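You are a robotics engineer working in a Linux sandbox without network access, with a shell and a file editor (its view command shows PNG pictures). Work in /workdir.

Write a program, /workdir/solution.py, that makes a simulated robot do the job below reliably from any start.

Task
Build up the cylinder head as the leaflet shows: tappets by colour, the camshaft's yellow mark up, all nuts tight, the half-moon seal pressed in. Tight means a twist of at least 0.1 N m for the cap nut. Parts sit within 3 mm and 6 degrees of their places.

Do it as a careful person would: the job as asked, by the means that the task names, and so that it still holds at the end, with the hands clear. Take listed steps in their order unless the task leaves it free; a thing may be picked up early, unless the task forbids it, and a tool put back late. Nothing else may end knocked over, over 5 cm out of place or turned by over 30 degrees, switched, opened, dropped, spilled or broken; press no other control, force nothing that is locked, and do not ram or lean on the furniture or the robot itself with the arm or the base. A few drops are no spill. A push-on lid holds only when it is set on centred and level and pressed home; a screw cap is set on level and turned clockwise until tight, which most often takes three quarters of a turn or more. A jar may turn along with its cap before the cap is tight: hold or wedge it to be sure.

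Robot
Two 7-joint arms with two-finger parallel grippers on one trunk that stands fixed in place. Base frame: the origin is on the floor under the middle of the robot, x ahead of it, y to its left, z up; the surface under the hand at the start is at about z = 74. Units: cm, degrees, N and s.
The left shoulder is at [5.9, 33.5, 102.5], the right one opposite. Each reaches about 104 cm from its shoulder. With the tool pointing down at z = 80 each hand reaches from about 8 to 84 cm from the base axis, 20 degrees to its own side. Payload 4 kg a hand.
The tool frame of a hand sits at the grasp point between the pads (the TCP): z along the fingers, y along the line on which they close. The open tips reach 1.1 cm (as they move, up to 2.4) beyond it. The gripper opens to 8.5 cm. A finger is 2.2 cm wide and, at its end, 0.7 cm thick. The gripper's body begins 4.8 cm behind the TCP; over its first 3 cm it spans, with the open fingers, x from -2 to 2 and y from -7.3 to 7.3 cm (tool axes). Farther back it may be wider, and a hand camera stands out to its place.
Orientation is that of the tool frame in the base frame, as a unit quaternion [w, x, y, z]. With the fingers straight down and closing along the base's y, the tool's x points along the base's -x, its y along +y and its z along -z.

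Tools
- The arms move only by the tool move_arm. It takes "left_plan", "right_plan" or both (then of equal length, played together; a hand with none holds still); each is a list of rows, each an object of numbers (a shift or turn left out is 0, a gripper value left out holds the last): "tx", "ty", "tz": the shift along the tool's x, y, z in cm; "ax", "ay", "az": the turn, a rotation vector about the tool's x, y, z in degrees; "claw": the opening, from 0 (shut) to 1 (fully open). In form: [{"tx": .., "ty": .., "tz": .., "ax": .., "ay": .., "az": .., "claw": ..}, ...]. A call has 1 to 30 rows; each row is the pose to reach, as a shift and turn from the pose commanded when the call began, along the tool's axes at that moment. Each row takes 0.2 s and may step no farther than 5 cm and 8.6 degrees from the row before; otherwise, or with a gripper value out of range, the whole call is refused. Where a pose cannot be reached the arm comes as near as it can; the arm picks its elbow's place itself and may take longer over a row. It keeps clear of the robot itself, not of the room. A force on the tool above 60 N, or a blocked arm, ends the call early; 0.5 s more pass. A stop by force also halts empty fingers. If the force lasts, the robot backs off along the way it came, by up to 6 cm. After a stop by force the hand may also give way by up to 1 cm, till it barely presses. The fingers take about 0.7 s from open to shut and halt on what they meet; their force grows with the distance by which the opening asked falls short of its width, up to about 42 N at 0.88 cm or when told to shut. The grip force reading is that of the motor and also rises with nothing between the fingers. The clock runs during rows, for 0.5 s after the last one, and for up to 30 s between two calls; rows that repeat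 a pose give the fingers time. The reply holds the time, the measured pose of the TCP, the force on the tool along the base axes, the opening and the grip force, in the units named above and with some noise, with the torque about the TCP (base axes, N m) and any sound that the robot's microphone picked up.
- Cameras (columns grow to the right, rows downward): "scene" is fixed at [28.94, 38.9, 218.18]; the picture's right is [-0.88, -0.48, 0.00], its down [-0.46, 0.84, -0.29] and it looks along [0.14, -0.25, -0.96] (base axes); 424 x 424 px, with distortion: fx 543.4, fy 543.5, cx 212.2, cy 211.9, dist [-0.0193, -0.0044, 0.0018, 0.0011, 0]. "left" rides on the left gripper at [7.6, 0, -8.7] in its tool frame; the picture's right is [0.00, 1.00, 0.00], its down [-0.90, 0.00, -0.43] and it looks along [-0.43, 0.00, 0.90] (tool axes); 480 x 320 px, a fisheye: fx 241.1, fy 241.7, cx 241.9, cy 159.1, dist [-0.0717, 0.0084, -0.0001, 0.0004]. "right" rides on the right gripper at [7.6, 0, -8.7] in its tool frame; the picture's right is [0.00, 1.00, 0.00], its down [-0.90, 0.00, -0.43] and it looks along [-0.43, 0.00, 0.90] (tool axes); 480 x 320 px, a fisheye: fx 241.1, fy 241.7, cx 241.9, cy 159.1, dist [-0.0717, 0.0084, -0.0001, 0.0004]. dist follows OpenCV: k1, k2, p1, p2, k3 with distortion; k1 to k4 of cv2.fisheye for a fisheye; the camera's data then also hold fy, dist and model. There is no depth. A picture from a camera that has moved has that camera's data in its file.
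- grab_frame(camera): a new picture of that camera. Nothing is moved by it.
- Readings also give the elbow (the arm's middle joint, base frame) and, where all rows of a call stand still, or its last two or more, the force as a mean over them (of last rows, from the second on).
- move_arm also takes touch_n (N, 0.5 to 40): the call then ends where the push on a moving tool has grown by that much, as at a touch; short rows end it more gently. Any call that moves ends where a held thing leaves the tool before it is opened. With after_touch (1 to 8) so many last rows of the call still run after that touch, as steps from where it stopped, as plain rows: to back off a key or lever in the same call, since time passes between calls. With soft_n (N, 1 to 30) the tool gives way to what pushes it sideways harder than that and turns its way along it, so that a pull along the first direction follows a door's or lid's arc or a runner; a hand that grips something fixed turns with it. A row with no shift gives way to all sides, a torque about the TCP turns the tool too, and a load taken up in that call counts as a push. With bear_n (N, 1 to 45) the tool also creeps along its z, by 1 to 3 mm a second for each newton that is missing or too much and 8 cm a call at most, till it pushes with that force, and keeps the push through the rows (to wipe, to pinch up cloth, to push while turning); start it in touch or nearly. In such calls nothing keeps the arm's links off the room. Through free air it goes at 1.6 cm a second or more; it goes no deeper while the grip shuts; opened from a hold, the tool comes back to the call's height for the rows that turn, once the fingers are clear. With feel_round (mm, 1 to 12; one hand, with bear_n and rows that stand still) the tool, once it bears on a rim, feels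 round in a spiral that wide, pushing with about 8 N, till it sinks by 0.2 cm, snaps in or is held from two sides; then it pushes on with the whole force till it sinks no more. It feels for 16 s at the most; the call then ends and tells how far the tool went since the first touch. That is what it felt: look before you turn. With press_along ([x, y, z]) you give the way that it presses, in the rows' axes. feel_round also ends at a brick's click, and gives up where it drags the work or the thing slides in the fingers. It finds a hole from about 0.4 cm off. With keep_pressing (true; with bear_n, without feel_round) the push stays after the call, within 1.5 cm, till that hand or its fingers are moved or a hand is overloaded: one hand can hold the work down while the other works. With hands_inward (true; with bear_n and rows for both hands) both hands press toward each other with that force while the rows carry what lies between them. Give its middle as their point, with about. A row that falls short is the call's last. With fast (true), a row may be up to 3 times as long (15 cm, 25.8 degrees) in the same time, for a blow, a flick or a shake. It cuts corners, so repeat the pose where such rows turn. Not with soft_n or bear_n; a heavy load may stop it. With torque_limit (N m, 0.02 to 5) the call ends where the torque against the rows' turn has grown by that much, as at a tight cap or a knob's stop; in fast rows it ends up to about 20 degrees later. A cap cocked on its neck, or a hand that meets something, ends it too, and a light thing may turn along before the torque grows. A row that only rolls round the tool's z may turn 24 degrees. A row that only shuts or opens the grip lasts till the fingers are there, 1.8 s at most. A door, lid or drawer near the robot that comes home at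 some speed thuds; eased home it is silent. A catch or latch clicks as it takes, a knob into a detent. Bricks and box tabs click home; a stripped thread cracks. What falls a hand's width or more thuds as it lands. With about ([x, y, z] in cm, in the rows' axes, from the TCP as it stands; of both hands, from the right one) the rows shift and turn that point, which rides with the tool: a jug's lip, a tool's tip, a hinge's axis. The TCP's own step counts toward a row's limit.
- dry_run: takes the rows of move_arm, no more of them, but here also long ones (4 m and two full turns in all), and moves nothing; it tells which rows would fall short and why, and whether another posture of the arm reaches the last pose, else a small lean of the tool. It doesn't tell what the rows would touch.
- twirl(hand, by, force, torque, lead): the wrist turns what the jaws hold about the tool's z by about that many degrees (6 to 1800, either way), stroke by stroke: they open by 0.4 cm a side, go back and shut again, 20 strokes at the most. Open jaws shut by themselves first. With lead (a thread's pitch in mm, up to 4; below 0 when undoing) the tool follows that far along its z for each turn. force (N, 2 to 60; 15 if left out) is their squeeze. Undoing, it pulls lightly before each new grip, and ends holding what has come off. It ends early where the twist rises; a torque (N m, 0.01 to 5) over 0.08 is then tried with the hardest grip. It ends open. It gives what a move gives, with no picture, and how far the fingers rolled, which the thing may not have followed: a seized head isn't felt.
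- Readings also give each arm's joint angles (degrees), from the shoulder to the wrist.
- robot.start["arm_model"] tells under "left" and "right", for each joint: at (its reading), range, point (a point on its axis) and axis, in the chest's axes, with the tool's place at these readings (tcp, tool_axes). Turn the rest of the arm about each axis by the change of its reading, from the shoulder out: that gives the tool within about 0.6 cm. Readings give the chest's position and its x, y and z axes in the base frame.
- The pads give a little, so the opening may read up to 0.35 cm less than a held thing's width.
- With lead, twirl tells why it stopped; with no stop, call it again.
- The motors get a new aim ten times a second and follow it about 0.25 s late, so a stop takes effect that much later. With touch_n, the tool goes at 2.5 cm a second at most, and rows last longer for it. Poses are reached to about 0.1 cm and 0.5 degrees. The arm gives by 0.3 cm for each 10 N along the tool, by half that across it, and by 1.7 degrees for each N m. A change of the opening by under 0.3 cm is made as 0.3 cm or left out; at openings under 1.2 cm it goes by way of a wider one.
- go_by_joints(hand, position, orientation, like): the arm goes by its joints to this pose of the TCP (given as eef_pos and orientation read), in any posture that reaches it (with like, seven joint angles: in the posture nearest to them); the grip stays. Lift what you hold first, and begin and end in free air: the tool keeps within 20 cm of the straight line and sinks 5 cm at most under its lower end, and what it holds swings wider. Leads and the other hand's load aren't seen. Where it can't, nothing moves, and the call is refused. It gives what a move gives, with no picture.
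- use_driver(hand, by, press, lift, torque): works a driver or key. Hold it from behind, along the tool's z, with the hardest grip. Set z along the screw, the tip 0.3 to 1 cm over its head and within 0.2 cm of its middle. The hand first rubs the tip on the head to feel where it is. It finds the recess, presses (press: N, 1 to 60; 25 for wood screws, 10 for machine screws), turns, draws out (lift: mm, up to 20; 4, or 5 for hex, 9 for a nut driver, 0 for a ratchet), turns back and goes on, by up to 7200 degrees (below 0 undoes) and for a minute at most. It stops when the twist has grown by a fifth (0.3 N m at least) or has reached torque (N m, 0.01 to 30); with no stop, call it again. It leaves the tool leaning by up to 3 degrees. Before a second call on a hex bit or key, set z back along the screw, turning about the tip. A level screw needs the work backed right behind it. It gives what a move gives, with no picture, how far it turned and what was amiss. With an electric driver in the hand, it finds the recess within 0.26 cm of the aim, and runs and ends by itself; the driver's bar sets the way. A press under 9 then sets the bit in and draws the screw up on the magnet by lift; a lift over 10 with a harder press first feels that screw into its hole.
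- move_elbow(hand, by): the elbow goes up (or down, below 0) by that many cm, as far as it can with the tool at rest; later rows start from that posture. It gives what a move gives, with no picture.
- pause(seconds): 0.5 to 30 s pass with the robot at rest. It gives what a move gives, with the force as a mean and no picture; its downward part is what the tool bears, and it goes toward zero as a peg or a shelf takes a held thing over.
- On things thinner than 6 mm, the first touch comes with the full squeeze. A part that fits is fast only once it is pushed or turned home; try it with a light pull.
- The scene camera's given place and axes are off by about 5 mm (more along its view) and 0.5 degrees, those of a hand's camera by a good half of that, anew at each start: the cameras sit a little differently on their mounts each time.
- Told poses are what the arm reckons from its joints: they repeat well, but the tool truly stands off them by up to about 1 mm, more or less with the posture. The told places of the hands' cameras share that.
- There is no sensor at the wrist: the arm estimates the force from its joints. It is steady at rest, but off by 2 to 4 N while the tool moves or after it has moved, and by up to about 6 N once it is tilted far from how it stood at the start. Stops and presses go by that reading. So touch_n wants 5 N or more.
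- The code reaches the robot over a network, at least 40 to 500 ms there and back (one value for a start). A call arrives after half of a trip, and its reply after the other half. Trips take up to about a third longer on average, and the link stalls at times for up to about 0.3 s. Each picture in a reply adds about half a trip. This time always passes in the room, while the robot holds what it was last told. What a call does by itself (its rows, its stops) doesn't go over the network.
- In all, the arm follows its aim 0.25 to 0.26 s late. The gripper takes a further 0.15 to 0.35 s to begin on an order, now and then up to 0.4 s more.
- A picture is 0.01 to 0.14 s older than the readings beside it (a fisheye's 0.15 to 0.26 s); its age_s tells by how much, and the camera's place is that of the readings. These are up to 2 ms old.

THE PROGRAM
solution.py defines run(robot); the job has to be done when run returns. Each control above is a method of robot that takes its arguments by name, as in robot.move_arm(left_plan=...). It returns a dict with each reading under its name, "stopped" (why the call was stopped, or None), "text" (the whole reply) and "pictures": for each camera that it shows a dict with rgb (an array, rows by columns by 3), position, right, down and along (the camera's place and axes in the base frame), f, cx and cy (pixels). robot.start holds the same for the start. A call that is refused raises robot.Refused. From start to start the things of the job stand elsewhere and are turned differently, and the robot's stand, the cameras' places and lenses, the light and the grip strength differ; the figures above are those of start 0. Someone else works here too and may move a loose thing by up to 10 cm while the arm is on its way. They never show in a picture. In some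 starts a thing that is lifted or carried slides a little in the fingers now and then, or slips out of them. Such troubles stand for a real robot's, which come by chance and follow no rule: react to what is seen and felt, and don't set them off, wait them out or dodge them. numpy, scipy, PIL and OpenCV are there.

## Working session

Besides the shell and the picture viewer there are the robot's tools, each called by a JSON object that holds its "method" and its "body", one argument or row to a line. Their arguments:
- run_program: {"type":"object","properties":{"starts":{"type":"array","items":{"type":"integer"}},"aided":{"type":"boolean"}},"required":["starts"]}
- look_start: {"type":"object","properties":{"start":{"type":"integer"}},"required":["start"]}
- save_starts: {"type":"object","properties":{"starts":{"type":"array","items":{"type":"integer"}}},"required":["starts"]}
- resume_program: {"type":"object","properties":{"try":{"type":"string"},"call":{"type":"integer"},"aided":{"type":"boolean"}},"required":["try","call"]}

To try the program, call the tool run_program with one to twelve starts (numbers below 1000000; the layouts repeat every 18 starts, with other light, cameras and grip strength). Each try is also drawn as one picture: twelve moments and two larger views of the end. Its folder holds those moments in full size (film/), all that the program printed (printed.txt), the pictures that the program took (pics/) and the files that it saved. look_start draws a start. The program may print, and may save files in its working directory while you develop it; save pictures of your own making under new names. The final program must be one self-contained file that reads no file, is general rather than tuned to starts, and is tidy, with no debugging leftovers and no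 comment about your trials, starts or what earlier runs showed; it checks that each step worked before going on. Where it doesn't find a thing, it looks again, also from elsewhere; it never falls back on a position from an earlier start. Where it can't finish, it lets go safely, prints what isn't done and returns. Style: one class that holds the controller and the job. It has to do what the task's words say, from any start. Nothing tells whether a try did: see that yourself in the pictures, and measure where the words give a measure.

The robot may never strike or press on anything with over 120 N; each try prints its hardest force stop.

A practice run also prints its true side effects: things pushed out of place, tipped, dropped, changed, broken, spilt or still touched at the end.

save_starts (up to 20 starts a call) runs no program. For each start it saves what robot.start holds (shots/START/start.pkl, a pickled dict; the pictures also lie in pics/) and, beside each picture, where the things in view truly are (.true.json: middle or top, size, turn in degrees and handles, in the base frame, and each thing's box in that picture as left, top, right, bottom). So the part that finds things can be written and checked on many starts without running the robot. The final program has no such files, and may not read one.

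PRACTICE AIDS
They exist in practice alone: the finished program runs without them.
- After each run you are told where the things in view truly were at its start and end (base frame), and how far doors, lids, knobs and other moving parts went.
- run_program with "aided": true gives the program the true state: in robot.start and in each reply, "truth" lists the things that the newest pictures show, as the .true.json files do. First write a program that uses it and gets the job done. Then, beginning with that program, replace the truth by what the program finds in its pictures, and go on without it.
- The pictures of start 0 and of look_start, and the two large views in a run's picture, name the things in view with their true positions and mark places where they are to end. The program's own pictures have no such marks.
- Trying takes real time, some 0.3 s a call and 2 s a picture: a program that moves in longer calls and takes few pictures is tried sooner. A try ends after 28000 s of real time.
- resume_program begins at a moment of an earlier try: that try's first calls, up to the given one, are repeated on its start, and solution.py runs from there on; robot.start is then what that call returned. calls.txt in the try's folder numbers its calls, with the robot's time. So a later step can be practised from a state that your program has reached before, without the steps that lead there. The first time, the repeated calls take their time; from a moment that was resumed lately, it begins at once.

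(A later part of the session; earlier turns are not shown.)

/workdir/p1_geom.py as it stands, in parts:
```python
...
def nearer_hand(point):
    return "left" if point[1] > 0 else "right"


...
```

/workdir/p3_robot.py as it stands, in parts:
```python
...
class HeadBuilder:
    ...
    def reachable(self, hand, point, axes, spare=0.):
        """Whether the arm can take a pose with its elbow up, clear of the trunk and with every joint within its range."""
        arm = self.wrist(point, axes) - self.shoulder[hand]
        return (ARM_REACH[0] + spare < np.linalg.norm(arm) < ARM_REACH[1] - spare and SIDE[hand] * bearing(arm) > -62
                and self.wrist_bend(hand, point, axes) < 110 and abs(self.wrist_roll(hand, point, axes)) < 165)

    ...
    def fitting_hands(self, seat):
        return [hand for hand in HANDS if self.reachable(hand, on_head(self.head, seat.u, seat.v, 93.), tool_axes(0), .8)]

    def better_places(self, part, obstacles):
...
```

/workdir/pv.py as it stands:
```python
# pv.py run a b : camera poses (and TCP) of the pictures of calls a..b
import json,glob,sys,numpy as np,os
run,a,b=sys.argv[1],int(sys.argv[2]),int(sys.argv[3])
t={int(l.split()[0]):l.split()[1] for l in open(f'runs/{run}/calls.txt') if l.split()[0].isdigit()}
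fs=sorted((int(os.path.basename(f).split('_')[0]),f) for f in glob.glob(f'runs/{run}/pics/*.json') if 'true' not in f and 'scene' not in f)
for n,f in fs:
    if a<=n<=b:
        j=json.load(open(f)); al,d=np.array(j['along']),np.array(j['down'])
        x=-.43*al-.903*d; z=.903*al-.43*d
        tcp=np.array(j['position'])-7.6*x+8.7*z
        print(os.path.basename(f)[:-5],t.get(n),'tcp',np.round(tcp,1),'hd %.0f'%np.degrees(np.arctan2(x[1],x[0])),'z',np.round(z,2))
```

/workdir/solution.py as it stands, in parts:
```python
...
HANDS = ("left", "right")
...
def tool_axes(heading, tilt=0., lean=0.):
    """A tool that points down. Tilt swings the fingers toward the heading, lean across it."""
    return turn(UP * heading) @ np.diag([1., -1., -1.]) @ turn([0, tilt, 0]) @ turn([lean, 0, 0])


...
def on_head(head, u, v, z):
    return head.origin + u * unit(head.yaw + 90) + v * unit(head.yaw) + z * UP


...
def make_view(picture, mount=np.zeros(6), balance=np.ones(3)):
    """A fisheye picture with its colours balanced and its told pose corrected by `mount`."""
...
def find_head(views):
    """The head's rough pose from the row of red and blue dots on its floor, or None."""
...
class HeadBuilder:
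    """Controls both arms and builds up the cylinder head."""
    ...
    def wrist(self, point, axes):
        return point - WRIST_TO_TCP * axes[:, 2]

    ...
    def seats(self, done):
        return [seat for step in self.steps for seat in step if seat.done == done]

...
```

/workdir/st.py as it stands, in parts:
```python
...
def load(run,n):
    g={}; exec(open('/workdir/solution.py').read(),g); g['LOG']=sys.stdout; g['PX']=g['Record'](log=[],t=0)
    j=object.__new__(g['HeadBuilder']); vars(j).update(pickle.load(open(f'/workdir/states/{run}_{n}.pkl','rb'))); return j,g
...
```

```bash
cd /workdir; python3 pv.py 029_start53 2280 2400 | cut -d' ' -f1,3- ; sed -n 275,390p p3_robot.py
```

```text
2280_right tcp [60.7  0.5 91. ] hd 32 z [ 0. -0. -1.]
2292_right tcp [ 60.3 -23.1  87.5] hd 80 z [ 0.03  0.17 -0.99]
2296_right tcp [ 59.4 -21.8  79.4] hd 37 z [ 0.27  0.21 -0.94]
2301_right tcp [ 60.1 -21.1  76.8] hd 11 z [ 0.34  0.08 -0.94]
2311_right tcp [ 60.  -22.9  87.4] hd 71 z [ 0.06  0.17 -0.98]
2315_right tcp [ 60.7 -21.8  79.4] hd 87 z [ 0.01  0.17 -0.99]
2320_right tcp [ 60.7 -21.4  76.6] hd 93 z [-0.01  0.17 -0.99]
2330_right tcp [ 60.8 -23.3  87.5] hd 93 z [-0.01  0.17 -0.99]
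2333_right tcp [ 60.7 -21.8  79.4] hd 89 z [-0.    0.17 -0.99]
2338_right tcp [ 60.8 -21.4  76.7] hd 91 z [ 0.01  0.17 -0.99]
2349_right tcp [ 60.9 -23.2  87.6] hd 91 z [-0.    0.17 -0.99]
2352_right tcp [ 60.8 -21.7  79.4] hd 92 z [-0.01  0.17 -0.98]
2357_right tcp [ 60.7 -21.3  76.6] hd 94 z [-0.01  0.17 -0.99]
2367_right tcp [ 60.9 -23.1  87.6] hd 94 z [-0.01  0.17 -0.99]
2370_right tcp [ 60.9 -21.5  79.5] hd 94 z [-0.01  0.17 -0.98]
2375_right tcp [ 60.8 -21.   76.7] hd 95 z [-0.01  0.18 -0.98]
2385_right tcp [ 60.9 -23.   87.5] hd 95 z [-0.01  0.18 -0.98]
2388_right tcp [ 60.9 -21.7  79.4] hd 95 z [-0.01  0.17 -0.99]
2393_right tcp [ 60.8 -21.2  76.7] hd 96 z [-0.01  0.17 -0.99]
        for count in (6, len(views)):
            shaft = find_shaft(views[:count])
            note("NOTE shaft", shaft)
            if shaft.score > .16:
                return self.loose.append(shaft)

    def list_parts(self, views, kinds):
        """Lists the small parts that stand on the bench. What only one view shows is kept as a hint."""
        plans = [plan_view(view, at_height(view.place, TABLE_Z + 2.2), 38, 7) for view in views]
        for kind in kinds:
            sights = [(view, seen) for view, plan in zip(views, plans) for seen in spot(view, plan, kind)]
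            found = [thing for thing in match_sights(sights, TABLE_Z - 1, TABLE_Z + 6.5) if self.lies_free(thing.point)]
            self.loose += filter(None, (self.standing(kind, thing) for thing in found))
            unexplained = [seen for _, seen in sights if clearance(seen.point[None], self.solids()) > 2.5]
            self.hints += [changed(new_part(kind, seen.point, seen.yaw), followed=False) for seen in unexplained[:3]]

    def lies_free(self, point):
        """Whether a thing seen here is neither a picture on the leaflet nor a gleam on the head or the camshaft."""
        shaft = [b for part in self.listed("camshaft") for b in part_boxes(part)]
        return clearance(point[None], self.leaflet + head_boxes(self.head)[:1]) > 0 and clearance(point[None], shaft) > 1

    def standing(self, kind, thing):
        """A part that stands where a thing was seen, on the bench or in its holder; None if it is too high for that."""
        top = TABLE_Z + SIZE[kind][2]
        if clearance(at_height(thing.point, TABLE_Z)[None], self.holders) < -1.3:
            top += HOLDER_LIFT.get(kind, 0)
        if thing.point[2] < top + 1:
            return new_part(kind, at_height(thing.point, top), thing.yaw)

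    def listed(self, kind):
        return [part for part in self.loose if part.kind == kind]

    def forget(self, part):
        self.loose = [other for other in self.loose if other is not part]

    def lose(self, part):
        """Takes a part off the list, to be looked for where it was last."""
        self.forget(part)
        self.hints.insert(0, changed(part, followed=False))

    def last_place(self, kind):
        return next((hint.point for hint in self.hints if hint.kind == kind), self.head.origin)

    def seats(self, done):
        return [seat for step in self.steps for seat in step if seat.done == done]

    def part_at(self, seat, hand=None):
        head = self.head_for.get(hand, self.head)
        return new_part(seat.kind, on_head(head, seat.u, seat.v, seat.z), head.yaw + 90 * (seat.kind == "camshaft"))

    def solids(self, but=()):
        """The head, the leaflet and the known parts, loose or fitted."""
        parts = [part for part in self.loose + self.stuck if all(part is not other for other in but)]
        parts += [self.part_at(seat) for seat in self.seats(done=True)]
        return head_boxes(self.head) + self.leaflet + [b for part in parts for b in part_boxes(part)]

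    def grounds(self, place, radius):
        """Points around a place on which a part may rest: on the bench, on the holders and in or on the head."""
        steps = np.arange(-radius, radius, .4)
        flat = at_height(place, 0) + [(x, y, 0) for x in steps for y in steps if np.hypot(x, y) < radius]
        off_head, on_wood = clearance(flat[:, None], head_boxes(self.head)[:1]), clearance(flat[:, None], self.holders) < .5
        levels = [(off_head > 0, TABLE_Z)] + [(on_wood, TABLE_Z + rise) for rise in (.8, 1.7, 2.6)]
        levels += [(off_head < .5, FLOOR_Z + rise) for rise in np.arange(-.6, 5, .6)]
        return np.vstack([flat[where] + z * UP for where, z in levels])

    def make_out(self, views, kind, place, radius):
        """What looks most like an unlisted part of this kind around a place or at its seats, in any attitude, or None."""
        step = next(step for step in self.steps if any(seat.kind == kind for seat in step))
        solids = self.solids(but=[part for part in self.loose if part.kind in set(SIZE) - {seat.kind for seat in step}])
        rise, grounds = (SIZE[kind][1] + SIZE[kind][2]) / 4, self.grounds(place, radius)
        at_seats = np.array([on_head(self.head, seat.u, seat.v, z - rise) for seat in step if not seat.done
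                             for z in np.linspace(seat.z, seat.entry, 8)])
        places = grounds + rise * UP
        gaps, least_gap = clearance(places[:, None], solids), -.5 if kind == "cap" else .4 * rise
        places = np.vstack([places[(gaps > least_gap) & ((gaps < 2.4) | (places[:, 2] < FLOOR_Z))], at_seats])
        visible = np.array([in_sight(view, places + rise * UP, solids) for view in views], bool).reshape(len(views), len(places))

        def plausible(fit):
            middle = middle_of(fit)
            free = clearance(outline(fit) if kind == "cap" else middle[None], solids) > least_gap
            borne = np.linalg.norm(grounds - middle + rise * UP, axis=1).min() < .9
            empty_bore = kind in TAPPETS and abs(fit.roll) > 135 and BORE_Z < middle[2] < FLOOR_Z + .6
            return (free and borne or np.linalg.norm(at_seats - middle, axis=1).min() < .6) and not empty_bore

        best, chosen = Record(score=FAINT), visible.sum(0) >= 2
        if kind == "cap":
            chosen &= (places[:, 2] < FLOOR_Z) | (sum(shown * (novelty_at(view, places) - .65) for view, shown in zip(views, visible)) > 0)
        for propped in (False, True):
            fits = list(filter(plausible, fit_wire_frame(views, kind, places[chosen], visible[:, chosen], propped)))
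            note("made out", place, len(views), [f for k, f in enumerate(fits) if all(flat_distance(middle_of(f), middle_of(g)) > 1 or angle_between(part_axes(f), part_axes(g)) > 60 for g in fits[:k])][:SHOW])
            best = max([best] + fits, key=lambda fit: fit.score)
            chosen &= (places[:, 2] > TABLE_Z + rise + .5) & (np.linalg.norm((places - place)[:, :2], axis=1) < 10)
            if best.score > PLAIN and middle_of(best)[2] < TABLE_Z + rise + .3:
                break
        return best if best.score > FAINT else None

    def follow_hints(self, kind):
        wanted = sum(seat.kind == kind and not seat.trouble for seat in self.seats(done=False))
        for hint in [hint for hint in self.hints if hint.kind == kind and not hint.followed]:
            if len(self.listed(kind)) < wanted:
                self.comb(kind, [hint.point] + [self.head.origin] * (kind == "cap"), PLAIN)
                hint.followed = True

    def search(self, kind):
        """Follows the hints to missing parts. With none in sight then, it looks over the bench from above and at last from close by."""
        self.follow_hints(kind)
        if not self.listed(kind):
            self.list_parts(self.overview("right") + self.overview("left"), [kind])
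            self.follow_hints(kind)
        if not self.listed(kind):
            grid = [on_head(self.head, u, v, 0) for u in range(-50, 51, 20) for v in (-16, 3, 22)]
            self.comb(kind, sorted(grid, key=lambda place: flat_distance(place, self.last_place(kind))), FAINT)

    def comb(self, kind, places, least):
        """Examines one place after another till a part shows plainly, and lists the best find."""
        best = Record(score=least)
```

```bash
cd /workdir; sed -n 1,110p p1_geom.py; ls shots | tr '\n' ' '
```

```text
"""Builds up a cylinder head: tappets, camshaft, bearing caps, cap nuts and half-moon seal.

Units are cm, degrees and N. The head's frame has u along the camshaft toward its flange, v across
it away from the robot and z up from the floor. A tool's heading is the direction of its x axis,
the side on which its camera sits.
"""
from functools import lru_cache
from itertools import combinations, product
from types import SimpleNamespace as Record

import cv2
import numpy as np
from scipy.ndimage import gaussian_filter, gaussian_filter1d, map_coordinates
from scipy.optimize import least_squares
from scipy.spatial.transform import Rotation

UP = np.array([0., 0., 1.])
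HANDS = ("left", "right")
SIDE = {"left": 1., "right": -1.}

# The robot.
FULL_OPENING = 8.5
UPPER_ARM, FOREARM, WRIST_TO_TCP = 42.1, 31.4, 30.95
ARM_REACH = (30., 72.3)
CAMERA_IN_TOOL = np.array([7.6, 0., -8.6])
CAMERA_TILT = 25.5
TRAVEL_Z, HOVER = 95., 11.

# The head.
TABLE_Z, FLOOR_Z, BORE_Z, RIM_Z, STUD_Z = 74., 81.8, 80.1, 84.2, 87.85
HEAD_HALF = (16., 6.4)
SADDLES = (-8.8, 0., 8.8)
BORES = [(u + du, colour) for u in SADDLES for du, colour in ((-2.6, "red"), (2.6, "blue"))]
DOT_V, DOT_RADIUS = -2.8, .5
STUD_V = 2.45
NOTCH_U = -15.6

# The parts. A part's point is the middle of its top face; the camshaft's lies on its axis, where it is gripped.
TAPPETS = ("red", "blue")
SIZE = {"red": (2.7, 2.7, 2.6), "blue": (3., 3., 2.6), "cap": (7.4, 1.8, 2.), "nut": (1.8, 1.8, 1.4), "seal": (3.8, 1.6, 1.9)}
HOLDER_LIFT = {"red": .8, "blue": .8, "seal": 1.}
DISC_RADIUS = {"red": .95, "blue": 1.1}
HOLE_RADIUS = {"cap": .45, "nut": .4}
CAP_SEAM = 1.52
NUT_PITCH, NUT_TORQUES = 1.25, (.15, .18)
WIGGLE = np.array([.1, .2, .1, -.1, -.25, -.1, .1, .25, .1, -.1, 0, 0])
SHAFT_RADIUS, CAM_RADIUS, FLANGE_RADIUS, REST_Z = 1.1, 1.4, 2.4, 77.4
SHAFT_TIP, SHAFT_COLLARS, SHAFT_MARK, SHAFT_SEAT_U = -18.15, (3.05, 5.6), 13.4, 4.35
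SHAFT_BARE = np.r_[-17.6, -17, -14.6:-11.5:.75, -9.3, -8.3, -5.8:-2.7:.75, -.6, 0, .6, 4.4, 8.5:11.6:.75]


def leaflet_steps():
    """The seats of each step, with the height of the part's point when it enters, when it rests and when it is home."""
    def seat(kind, name, u, v, entry, rest, home):
        return Record(kind=kind, name=name, u=u, v=v, entry=entry, rest=rest, z=home, done=False, trouble=None)

    return [[seat(colour, f"{colour} tappet in bore {k}", u, 0., 84.4, 82.7, 82.7) for k, (u, colour) in enumerate(BORES, 1)],
            [seat("camshaft", "camshaft", SHAFT_SEAT_U, 0., 86., RIM_Z, RIM_Z)],
            [seat("cap", f"bearing cap {k}", u, 0., 89.85, 86.2, 86.2) for k, u in enumerate(SADDLES, 1)],
            [seat("nut", f"nut {k}", u, v, 89.25, 88.4, 87.6) for k, (u, v) in enumerate(product(SADDLES, (-STUD_V, STUD_V)), 1)],
            [seat("seal", "half-moon seal", NOTCH_U, 0., 85.3, 84.85, 84.15)]]


# ---------------------------------------------------------------- geometry

def changed(record, **fields):
    return Record(**{**vars(record), **fields})


def new_part(kind, point, yaw, roll=0., pitch=0.):
    """Roll is the turn about the part's length: a small part stands at 0, lies on its side at 90 and on its top at 180.

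    A part is `examined` once it has been seen from all sides; `failed` holds the tool's axes in grips that went wrong.
    """
    return Record(kind=kind, point=point, yaw=yaw, roll=roll, pitch=pitch, examined=False, failed=[])


def part_axes(part):
    return turn(part.yaw * UP) @ turn([0, -part.pitch, 0]) @ turn([part.roll, 0, 0])


def is_fallen(part):
    return part.kind != "camshaft" and abs(part.roll) > 45


def stands_upright(part):
    return part.kind == "camshaft" or part.roll == part.pitch == 0


def extent(part):
    """A small part's length, width and height as it lies."""
    return np.abs(part_axes(changed(part, yaw=0.))) @ SIZE[part.kind]


def middle_of(part):
    return part.point - SIZE[part.kind][2] / 2 * part_axes(part)[:, 2]


def resting(kind, place, yaw, roll=0.):
    """A small part that rests on a level surface at this place."""
    part = new_part(kind, np.zeros(3), yaw, roll)
    return changed(part, point=place + extent(part)[2] / 2 * UP - middle_of(part))


def wrap(angle, period=360.):
    return (angle + period / 2) % period - period / 2


def unit(angle):
    return np.array([np.cos(np.radians(angle)), np.sin(np.radians(angle)), 0.])
```

{"method": "save_starts", "body": {
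  "starts": [53,71,89,125,143,161,179,197,215,233,56,74,92,128,146,164,182,200,218,236]
}}

```text
shots/53: start.pkl, pics/000_scene.true.json, pics/000_right.true.json, pics/000_left.true.json
shots/71: start.pkl, pics/000_scene.true.json, pics/000_right.true.json, pics/000_left.true.json
shots/89: start.pkl, pics/000_scene.true.json, pics/000_right.true.json, pics/000_left.true.json
shots/125: start.pkl, pics/000_scene.true.json, pics/000_right.true.json, pics/000_left.true.json
shots/143: start.pkl, pics/000_scene.true.json, pics/000_right.true.json, pics/000_left.true.json
shots/161: start.pkl, pics/000_scene.true.json, pics/000_right.true.json, pics/000_left.true.json
shots/179: start.pkl, pics/000_scene.true.json, pics/000_right.true.json, pics/000_left.true.json
shots/197: start.pkl, pics/000_scene.true.json, pics/000_right.true.json, pics/000_left.true.json
shots/215: start.pkl, pics/000_scene.true.json, pics/000_right.true.json, pics/000_left.true.json
shots/233: start.pkl, pics/000_scene.true.json, pics/000_right.true.json, pics/000_left.true.json
shots/56: start.pkl, pics/000_scene.true.json, pics/000_right.true.json, pics/000_left.true.json
shots/74: start.pkl, pics/000_scene.true.json, pics/000_right.true.json, pics/000_left.true.json
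shots/92: start.pkl, pics/000_scene.true.json, pics/000_right.true.json, pics/000_left.true.json
shots/128: start.pkl, pics/000_scene.true.json, pics/000_right.true.json, pics/000_left.true.json
shots/146: start.pkl, pics/000_scene.true.json, pics/000_right.true.json, pics/000_left.true.json
shots/164: start.pkl, pics/000_scene.true.json, pics/000_right.true.json, pics/000_left.true.json
shots/182: start.pkl, pics/000_scene.true.json, pics/000_right.true.json, pics/000_left.true.json
shots/200: start.pkl, pics/000_scene.true.json, pics/000_right.true.json, pics/000_left.true.json
shots/218: start.pkl, pics/000_scene.true.json, pics/000_right.true.json, pics/000_left.true.json
shots/236: start.pkl, pics/000_scene.true.json, pics/000_right.true.json, pics/000_left.true.json
```

```bash
cd /workdir; python3 - <<'E'
import json,glob,pickle,numpy as np,os
for n in sorted(map(int,os.listdir('shots')),key=lambda n:(n%18,n)):
    s=pickle.load(open(f'shots/{n}/start.pkl','rb'))
    t=json.load(open(f'shots/{n}/pics/000_scene.true.json'))
    things=t if isinstance(t,list) else t.get('things',t)
    c=[x for x in things if 'camshaft' in json.dumps(x)][:1]
    print(n%18,n,s['chest position'],s['chest axes'][0], {k:v for k,v in c[0].items() if k in('middle','turn','turn_deg','turned')} if c else None)
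E
cat lib.py | head -30; python3 - <<'E'
import pickle,json
s=pickle.load(open('/workdir/shots/53/start.pkl','rb'))
print(json.dumps(s['arm_model']['right']))
E
```

```text
0 0 [-0.0, -0.02, 102.48] [1.0, -0.0003, 0.0] {}
1 1 [-0.02, 0.0, 102.46] [1.0, 0.0001, 0.0] {}
2 2 [-0.01, 0.01, 102.48] [1.0, 0.0, 0.0] {}
2 56 [0.02, -0.0, 102.47] [1.0, -0.0003, 0.0] {}
2 74 [-0.0, 0.0, 102.48] [1.0, -0.0003, 0.0] {}
2 92 [0.01, -0.01, 102.48] [1.0, -0.0003, 0.0] {}
2 128 [0.02, 0.0, 102.46] [1.0, -0.0003, 0.0] {}
2 146 [-0.01, 0.02, 102.48] [1.0, 0.0, 0.0] {}
2 164 [0.01, 0.0, 102.48] [1.0, -0.0003, 0.0] {}
2 182 [0.01, 0.01, 102.5] [1.0, -0.0003, 0.0] {}
2 200 [-0.01, -0.03, 102.49] [1.0, -0.0003, 0.0] {}
2 218 [-0.0, -0.01, 102.47] [1.0, -0.0003, 0.0] {}
2 236 [0.0, 0.02, 102.49] [1.0, 0.0, 0.0] {}
3 3 [0.0, -0.0, 102.48] [1.0, -0.0005, 0.0] {}
4 4 [0.0, 0.01, 102.47] [1.0, 0.0002, 0.0] {}
5 5 [0.0, -0.0, 102.48] [1.0, 0.0005, 0.0] {}
6 6 [0.0, 0.01, 102.47] [1.0, 0.0003, 0.0] {}
7 7 [0.02, -0.01, 102.47] [1.0, 0.0, 0.0] {}
8 8 [-0.01, 0.0, 102.49] [1.0, 0.0002, 0.0] {}
9 9 [-0.01, -0.01, 102.49] [1.0, 0.0005, 0.0] {}
10 10 [-0.0, -0.0, 102.47] [1.0, -0.0005, 0.0] {}
11 11 [-0.0, -0.01, 102.5] [1.0, 0.0, 0.0] {}
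12 12 [0.01, 0.02, 102.47] [1.0, 0.0, 0.0] {}
13 13 [0.01, 0.02, 102.48] [1.0, 0.0005, 0.0] {}
14 14 [-0.01, 0.02, 102.48] [1.0, 0.0004, 0.0] {}
15 15 [-0.0, 0.0, 102.46] [1.0, 0.0, 0.0] {}
16 16 [-0.01, 0.01, 102.48] [1.0, 0.0, 0.0] {}
17 17 [0.01, 0.0, 102.49] [1.0, 0.0, 0.0] {}
17 53 [-0.01, -0.0, 102.48] [1.0, -0.0001, 0.0] {}
17 71 [-0.02, -0.01, 102.47] [1.0, -0.0001, 0.0] {}
17 89 [0.01, 0.02, 102.46] [1.0, -0.0001, 0.0] {}
17 125 [-0.02, -0.01, 102.48] [1.0, -0.0001, 0.0] {}
17 143 [-0.01, -0.0, 102.48] [1.0, -0.0001, 0.0] {}
17 161 [0.0, -0.02, 102.48] [1.0, -0.0001, 0.0] {}
17 179 [0.02, 0.02, 102.48] [1.0, -0.0001, 0.0] {}
17 197 [-0.0, 0.0, 102.46] [1.0, -0.0001, 0.0] {}
17 215 [0.01, -0.01, 102.49] [1.0, -0.0001, 0.0] {}
17 233 [-0.0, 0.03, 102.49] [1.0, -0.0001, 0.0] {}
import pickle,sys,glob,json
for f in ('p1_geom.py','p2_vision.py','p2b_parts.py','p2c_shaft.py','p2d_bench.py','p2e_search.py'): exec(open(f).read())
from mont import mont
np.set_printoptions(precision=2,suppress=True,linewidth=170)
from tapeio import load as tape
def views_of(T):
    bal={h:colour_balance(T[0]['pictures'][h]) for h in HANDS}
    return [(n,k['camera'],make_view(o['pictures'][k['camera']],balance=bal[k['camera']])) for n,(nm,k,o) in enumerate(T[1:],1) if nm=='grab_frame']
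def bgr(a): return np.ascontiguousarray(np.clip(a,0,255).astype(np.uint8)[...,::-1])
from truth import truth
NAMES={'exhaust tappet':'red','inlet tappet':'blue','bearing cap':'cap','cap nut':'nut','half-moon seal':'seal','camshaft':'camshaft'}
def calibrated(T):
    bal={h:colour_balance(T[0]['pictures'][h]) for h in HANDS}
    head=find_head([make_view(T[0]['pictures'][h],balance=bal[h]) for h in HANDS]); V=views_of(T); out=[]
    for h in ('right','left'):
        W=[v for n,c,v in V if c==h]
        m,head,e=fit_mount([(v,see_dots(v,head)) for v in W],head); out+=[remounted(v,m) for v in W]
    return head,out
def draw_bench(B,boxes,extra=()):
    im=np.zeros(B.mat.shape+(3,),np.uint8); im[B.valid]=(60,0,0); im[B.mat]=(90,90,90); im[B.wood]=(0,120,220); im[B.paper]=(255,255,255)
    im=cv2.resize(im,None,fx=2,fy=2,interpolation=cv2.INTER_NEAREST)
    for b in boxes:
        c=[b.point+i*b.half[0]*unit(b.yaw)+j*b.half[1]*unit(b.yaw+90) for i,j in((1,1),(1,-1),(-1,-1),(-1,1))]
        cv2.polylines(im,[np.rint((np.array(c)-B.points[0,0])[:,:2]*4+.5).astype(np.int32)],True,(0,255,0))
    for p in extra: cv2.circle(im,tuple(np.rint((p-B.points[0,0])[:2]*4).astype(int).tolist()),4,(0,0,255),-1)
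    return im[:,80:520]
import re,ast
class Run:
        s.T=tape(path); s.log=open(f'runs/{path}/log.txt').read()
{"at": [-9.98, 14.78, -40.86, 89.01, 9.72, 79.87, 148.29], "range": [[-175.0, 175.0], [-126.0, 126.0], [-175.0, 175.0], [2.0, 145.0], [-175.0, 175.0], [-117.0, 117.0], [-175.0, 175.0]], "point": [[6.0, -33.0, -12.84], [5.91, -33.53, 0.0], [11.08, -35.09, 20.34], [16.05, -35.47, 40.79], [33.2, -24.16, 37.23], [42.07, -18.67, 35.36], [42.05, -18.65, 18.61]], "axis": [[0.0, 0.0, 1.0], [0.1733, 0.9849, 0.0], [-0.2512, 0.0442, -0.9669], [-0.4918, 0.8545, 0.1669], [-0.8379, -0.5166, 0.1761], [-0.5248, 0.8513, 0.0006], [0.0005, -0.0004, 1.0]], "slides": [false, false, false, false, false, false, false], "tcp": [42.04, -18.65, 4.41], "tool_axes": [[-1.0, 0.001, 0.0005], [0.001, 1.0, 0.0004], [-0.0005, 0.0004, -1.0]]}
```

```bash
cd /workdir; head -c 600 shots/53/pics/000_scene.true.json; echo; cat > t19.py <<'E'
import pickle,os,sys,json,numpy as np
exec(open('solution.py').read())
class R: pass
for n in sorted(map(int,os.listdir('shots')),key=lambda n:(n%18,n)):
    r=R(); r.start=pickle.load(open(f'shots/{n}/start.pkl','rb'))
    b=HeadBuilder(r)
    b.head=find_head([make_view(r.start['pictures'][h],balance=b.balance[h]) for h in HANDS])
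    if not b.head: print(n,'no head'); continue
    worst=[]
    for seat in b.seats(False):
        p=on_head(b.head,seat.u,seat.v,93.)
        worst.append((round(min(np.linalg.norm(b.wrist(p,tool_axes(0))-b.shoulder[h]) for h in HANDS),2),seat.name))
    print(n%18,n,np.round(b.head.origin[:2],1),round(b.head.yaw),sorted(worst)[-2:])
E
python3 t19.py
```

```text
{"time_s": 0.0, "things": [{"name": "inlet tappet", "centre": [71.4, 31.8, 76.1], "size": [3.0, 3.0, 2.6], "yaw": -99.0, "tilt": 0, "foot_top_z": [74.8, 77.4]}, {"name": "exhaust tappet", "centre": [58.1, 36.6, 75.3], "size": [2.7, 2.7, 2.6], "yaw": 76.0, "tilt": 0, "foot_top_z": [74.0, 76.6], "box": [103, 227, 112, 237]}, {"name": "inlet tappet", "centre": [64.2, 27.3, 76.1], "size": [3.0, 3.0, 2.6], "yaw": -99.0, "tilt": 0, "foot_top_z": [74.8, 77.4], "box": [137, 227, 146, 237]}, {"name": "exhaust tappet", "centre": [70.5, 47.0, 75.3], "size": [2.7, 2.7, 2.6], "yaw": 23.0, "tilt": 0, "foot_
0 0 [55.5 -4.8] -15 [(np.float64(64.26), 'red tappet in bore 5'), (np.float64(65.8), 'nut 6')]
1 1 [51.6  0.3] 9 [(np.float64(60.36), 'bearing cap 2'), (np.float64(62.0), 'nut 4')]
2 2 [61.8 -4.1] -8 [(np.float64(68.97), 'camshaft'), (np.float64(69.65), 'nut 6')]
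2 56 [62.3 -3.9] -9 [(np.float64(69.28), 'camshaft'), (np.float64(70.08), 'nut 6')]
2 74 [62.3 -4. ] -8 [(np.float64(69.28), 'camshaft'), (np.float64(70.0), 'nut 6')]
2 92 [62.2 -3.8] -10 [(np.float64(69.14), 'camshaft'), (np.float64(70.01), 'nut 6')]
2 128 [62.1 -3.4] -8 [(np.float64(69.33), 'nut 4'), (np.float64(69.53), 'nut 6')]
2 146 [62.6 -3.9] -8 [(np.float64(69.56), 'nut 4'), (np.float64(70.21), 'nut 6')]
2 164 [62.1 -4.1] -8 [(np.float64(69.11), 'camshaft'), (np.float64(69.81), 'nut 6')]
2 182 [62.7 -4.1] -9 [(np.float64(69.49), 'nut 4'), (np.float64(70.27), 'nut 6')]
2 200 [62.5 -4.6] -8 [(np.float64(69.36), 'camshaft'), (np.float64(70.03), 'nut 6')]
2 218 [62.5 -4.6] -8 [(np.float64(69.42), 'camshaft'), (np.float64(70.13), 'nut 6')]
2 236 [62.7 -3.9] -6 [(np.float64(69.67), 'nut 4'), (np.float64(70.0), 'nut 6')]
3 3 [56.8  0.5] -3 [(np.float64(64.37), 'bearing cap 2'), (np.float64(66.39), 'nut 4')]
4 4 [53.5 -2.8] 5 [(np.float64(61.81), 'blue tappet in bore 4'), (np.float64(62.75), 'nut 4')]
5 5 [55.  -3.7] -12 [(np.float64(63.39), 'camshaft'), (np.float64(64.35), 'nut 6')]
6 6 [52.3 -8.4] 4 [(np.float64(60.05), 'bearing cap 3'), (np.float64(62.0), 'nut 6')]
7 7 [47.7  9.3] 3 [(np.float64(57.86), 'bearing cap 1'), (np.float64(59.61), 'nut 2')]
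8 8 [56.4 13.8] 13 [(np.float64(64.3), 'nut 2'), (np.float64(65.86), 'half-moon seal')]
9 9 [ 55.8 -14. ] -10 [(np.float64(63.71), 'blue tappet in bore 6'), (np.float64(63.94), 'nut 6')]
10 10 [63.6  2.4] -13 [(np.float64(69.57), 'red tappet in bore 3'), (np.float64(71.11), 'nut 4')]
11 11 [ 60.4 -18.1] -8 [(np.float64(65.46), 'blue tappet in bore 6'), (np.float64(66.12), 'nut 6')]
12 12 [47.5  2. ] -4 [(np.float64(57.03), 'red tappet in bore 3'), (np.float64(58.42), 'nut 4')]
13 13 [55.2 -6.6] -6 [(np.float64(62.88), 'bearing cap 3'), (np.float64(64.96), 'nut 6')]
14 14 [ 56.3 -10.6] 12 [(np.float64(61.98), 'blue tappet in bore 6'), (np.float64(64.05), 'nut 6')]
15 15 [53.1 12.5] 12 [(np.float64(62.09), 'nut 2'), (np.float64(62.5), 'half-moon seal')]
16 16 [54.3 -3.3] -3 [(np.float64(62.55), 'blue tappet in bore 4'), (np.float64(63.03), 'nut 4')]
17 17 [63.  -0.1] -9 [(np.float64(69.51), 'bearing cap 2'), (np.float64(71.34), 'nut 4')]
17 53 [62.9  0.1] -8 [(np.float64(69.41), 'bearing cap 2'), (np.float64(71.44), 'nut 4')]
17 71 [63.1 -0.4] -11 [(np.float64(69.8), 'nut 6'), (np.float64(71.41), 'nut 4')]
17 89 [63.3  0.2] -9 [(np.float64(69.64), 'bearing cap 2'), (np.float64(71.68), 'nut 4')]
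17 125 [63.  -0.1] -10 [(np.float64(69.52), 'bearing cap 2'), (np.float64(71.32), 'nut 4')]
17 143 [63.1 -0.2] -12 [(np.float64(69.82), 'nut 6'), (np.float64(71.28), 'nut 4')]
17 161 [63.1  0.4] -8 [(np.float64(69.46), 'bearing cap 2'), (np.float64(71.62), 'nut 4')]
17 179 [63.1  0.2] -8 [(np.float64(69.57), 'bearing cap 2'), (np.float64(71.67), 'nut 4')]
17 197 [62.6  0.1] -11 [(np.float64(69.16), 'bearing cap 2'), (np.float64(71.25), 'nut 4')]
17 215 [62.9 -0.2] -9 [(np.float64(69.49), 'bearing cap 2'), (np.float64(71.32), 'nut 4')]
17 233 [62.8  0.1] -7 [(np.float64(69.28), 'bearing cap 2'), (np.float64(71.42), 'nut 4')]
```

```bash
cd /workdir; python3 - <<'E'
s=open('p3_robot.py').read()
old='''        return [hand for hand in HANDS if self.reachable(hand, on_head(self.head, seat.u, seat.v, 93.), tool_axes(0), .8)]
'''
new='''        """The hands that reach a seat with ease, or else the one that is nearer to it."""
        place = on_head(self.head, seat.u, seat.v, 93.)
        return [hand for hand in HANDS if self.reachable(hand, place, tool_axes(0), .8)] or [nearer_hand(place)]
'''
assert old in s
open('p3_robot.py','w').write(s.replace(old,new))
E
sed -n 110,253p p1_geom.py; sed -n 262,276p p3_robot.py
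```

```text
    return np.array([np.cos(np.radians(angle)), np.sin(np.radians(angle)), 0.])


def bearing(vector):
    return float(np.degrees(np.arctan2(vector[1], vector[0])))


def turn(vector):
    return Rotation.from_rotvec(vector, degrees=True).as_matrix()


def turn_of(matrix):
    return Rotation.from_matrix(matrix).as_rotvec(degrees=True)


def angle_between(axes, other):
    return float(np.linalg.norm(turn_of(axes.T @ other)))


def at_height(point, z):
    return np.array([point[0], point[1], z], float)


def flat_distance(a, b):
    return float(np.hypot(a[0] - b[0], a[1] - b[1]))


def nearer_hand(point):
    return "left" if point[1] > 0 else "right"


def tool_axes(heading, tilt=0., lean=0.):
    """A tool that points down. Tilt swings the fingers toward the heading, lean across it."""
    return turn(UP * heading) @ np.diag([1., -1., -1.]) @ turn([0, tilt, 0]) @ turn([lean, 0, 0])


def heading_and_swing(axes):
    """Splits a tool's axes into its heading and the turn that swings it off the vertical."""
    normal = np.cross(-UP, axes[:, 2])
    size = np.linalg.norm(normal)
    swing = normal / max(size, 1e-9) * np.degrees(np.arctan2(size, -axes[2, 2]))
    return bearing(turn(-swing) @ axes[:, 0]), swing


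def line(start, end, step, turn_step=8., spin=None):
    """Poses along a straight line; `spin` is the change of heading, where it isn't the shortest."""
    (heading, swing), (last_heading, last_swing) = heading_and_swing(start[1]), heading_and_swing(end[1])
    spin = wrap(last_heading - heading) if spin is None else spin
    angle = (abs(spin) + np.linalg.norm(last_swing - swing))
    count = int(np.ceil(max(np.linalg.norm(end[0] - start[0]) / step, angle / turn_step, 1e-6)))
    return [(start[0] + (end[0] - start[0]) * k, turn(swing + (last_swing - swing) * k) @ tool_axes(heading + spin * k))
            for k in np.arange(1, count + 1) / count]


def tip_reach(opening):
    """How far the finger tips stand beyond the TCP."""
    return float(np.sqrt(5.71 ** 2 - (opening / 2 - .55) ** 2) - 3.26)


def on_head(head, u, v, z):
    return head.origin + u * unit(head.yaw + 90) + v * unit(head.yaw) + z * UP


def head_coordinates(head, point):
    offset = np.asarray(point) - head.origin
    return offset @ unit(head.yaw + 90), offset @ unit(head.yaw)


# ---------------------------------------------------------------- cameras

def make_view(picture, mount=np.zeros(6), balance=np.ones(3)):
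    """A fisheye picture with its colours balanced and its told pose corrected by `mount`."""
    left, _, right = np.linalg.svd(np.array([picture[k] for k in ("right", "down", "along")], float).T)
    told = Record(place=np.array(picture["position"], float), axes=left @ right)
    view = Record(told=told, rgb=picture["rgb"].astype(np.float32) * balance.astype(np.float32),
                  focal=np.array([picture["f"], picture["fy"]]), middle=np.array([picture["cx"], picture["cy"]]),
                  dist=np.array(picture["dist"], float))
    return remounted(view, mount)


def remounted(view, mount):
    told = view.told
    return changed(view, place=told.place + told.axes @ mount[:3], axes=told.axes @ turn(mount[3:]))


def distortion(view, angle):
    return 1 + angle ** 2 * np.polyval(view.dist[::-1], angle ** 2)


def project(view, points):
    local = (np.asarray(points, float) - view.place) @ view.axes
    off_axis = np.hypot(local[..., 0], local[..., 1]) + 1e-12
    angle = np.arctan2(off_axis, local[..., 2])
    return local[..., :2] * (angle * distortion(view, angle) / off_axis)[..., None] * view.focal + view.middle


def rays(view, pixels):
    plane = (np.asarray(pixels, float) - view.middle) / view.focal
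    bent = np.hypot(plane[..., 0], plane[..., 1]) + 1e-12
    angle = bent
    for _ in range(10):
        angle = bent / distortion(view, angle)
    return np.concatenate([plane * (np.sin(angle) / bent)[..., None], np.cos(angle)[..., None]], -1) @ view.axes.T


def slide_to_height(view, point, z):
    """The point at height z that the camera sees in line with this one."""
    ray = np.asarray(point) - view.place
    return view.place + ray * ((z - view.place[2]) / ray[..., 2])[..., None]


def sample(view, points):
    pixels = project(view, points).astype(np.float32)
    return cv2.remap(view.rgb, pixels[..., 0], pixels[..., 1], cv2.INTER_CUBIC)


def in_picture(view, points, margin=4, past_fingers=False):
    """Whether points fall on the usable part of the picture, clear of the gripper's body or its open fingers too."""
    pixels = project(view, points)
    x, y = np.abs(pixels[..., 0] - view.middle[0]), pixels[..., 1]
    hidden = (y > 290) | ((y > 232) & (x > 62) & (x < 205))
    if past_fingers:
        hidden |= (y > 178) & (x > 68) & (x < y - 66)
    return (y > margin) & (np.hypot(x, y - view.middle[1]) < 236 - margin) & ~hidden


def crossing(sights):
    """The point nearest to the lines of sight, each given as (camera place, point seen)."""
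    normal, total = np.zeros((3, 3)), np.zeros(3)
    for place, point in sights:
        ray = (point - place) / np.linalg.norm(point - place)
        across = np.eye(3) - np.outer(ray, ray)
        normal += across
        total += across @ place
    return np.linalg.lstsq(normal, total, rcond=None)[0]


def plan_view(view, centre, half, scale):
    """The picture as seen from straight above, true to scale on the level plane through `centre`."""
    steps = np.arange(-half, half, 1 / scale)
    x, y = np.meshgrid(steps, steps)
    points = np.stack([x, y, 0 * x], -1) + centre
    return Record(rgb=sample(view, points), points=points, valid=in_picture(view, points), scale=scale)

        """Finds the head, what stands around it and the loose parts."""
        self.locate_head()
        views = [view for hand in ("right", "left") for view in self.calibrate(hand, self.overview(hand))]
        self.bench = map_bench(views)
        self.holders, self.leaflet = wooden_holders(self.bench), leaflet(self.bench, self.head)
        self.list_shaft([view for view in views if view.place[2] > TABLE_Z + 36])
        self.list_parts(views, SIZE)

    # ------------------------------------------------------------ keeping track of the parts

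    def list_shaft(self, views):
        """Lists the camshaft, going first by the views that are aimed nearest to the head."""
        views = sorted(views, key=lambda v: flat_distance(slide_to_height(v, v.place + v.axes[:, 2], TABLE_Z), self.head.origin))
        for count in (6, len(views)):
            shaft = find_shaft(views[:count])
```

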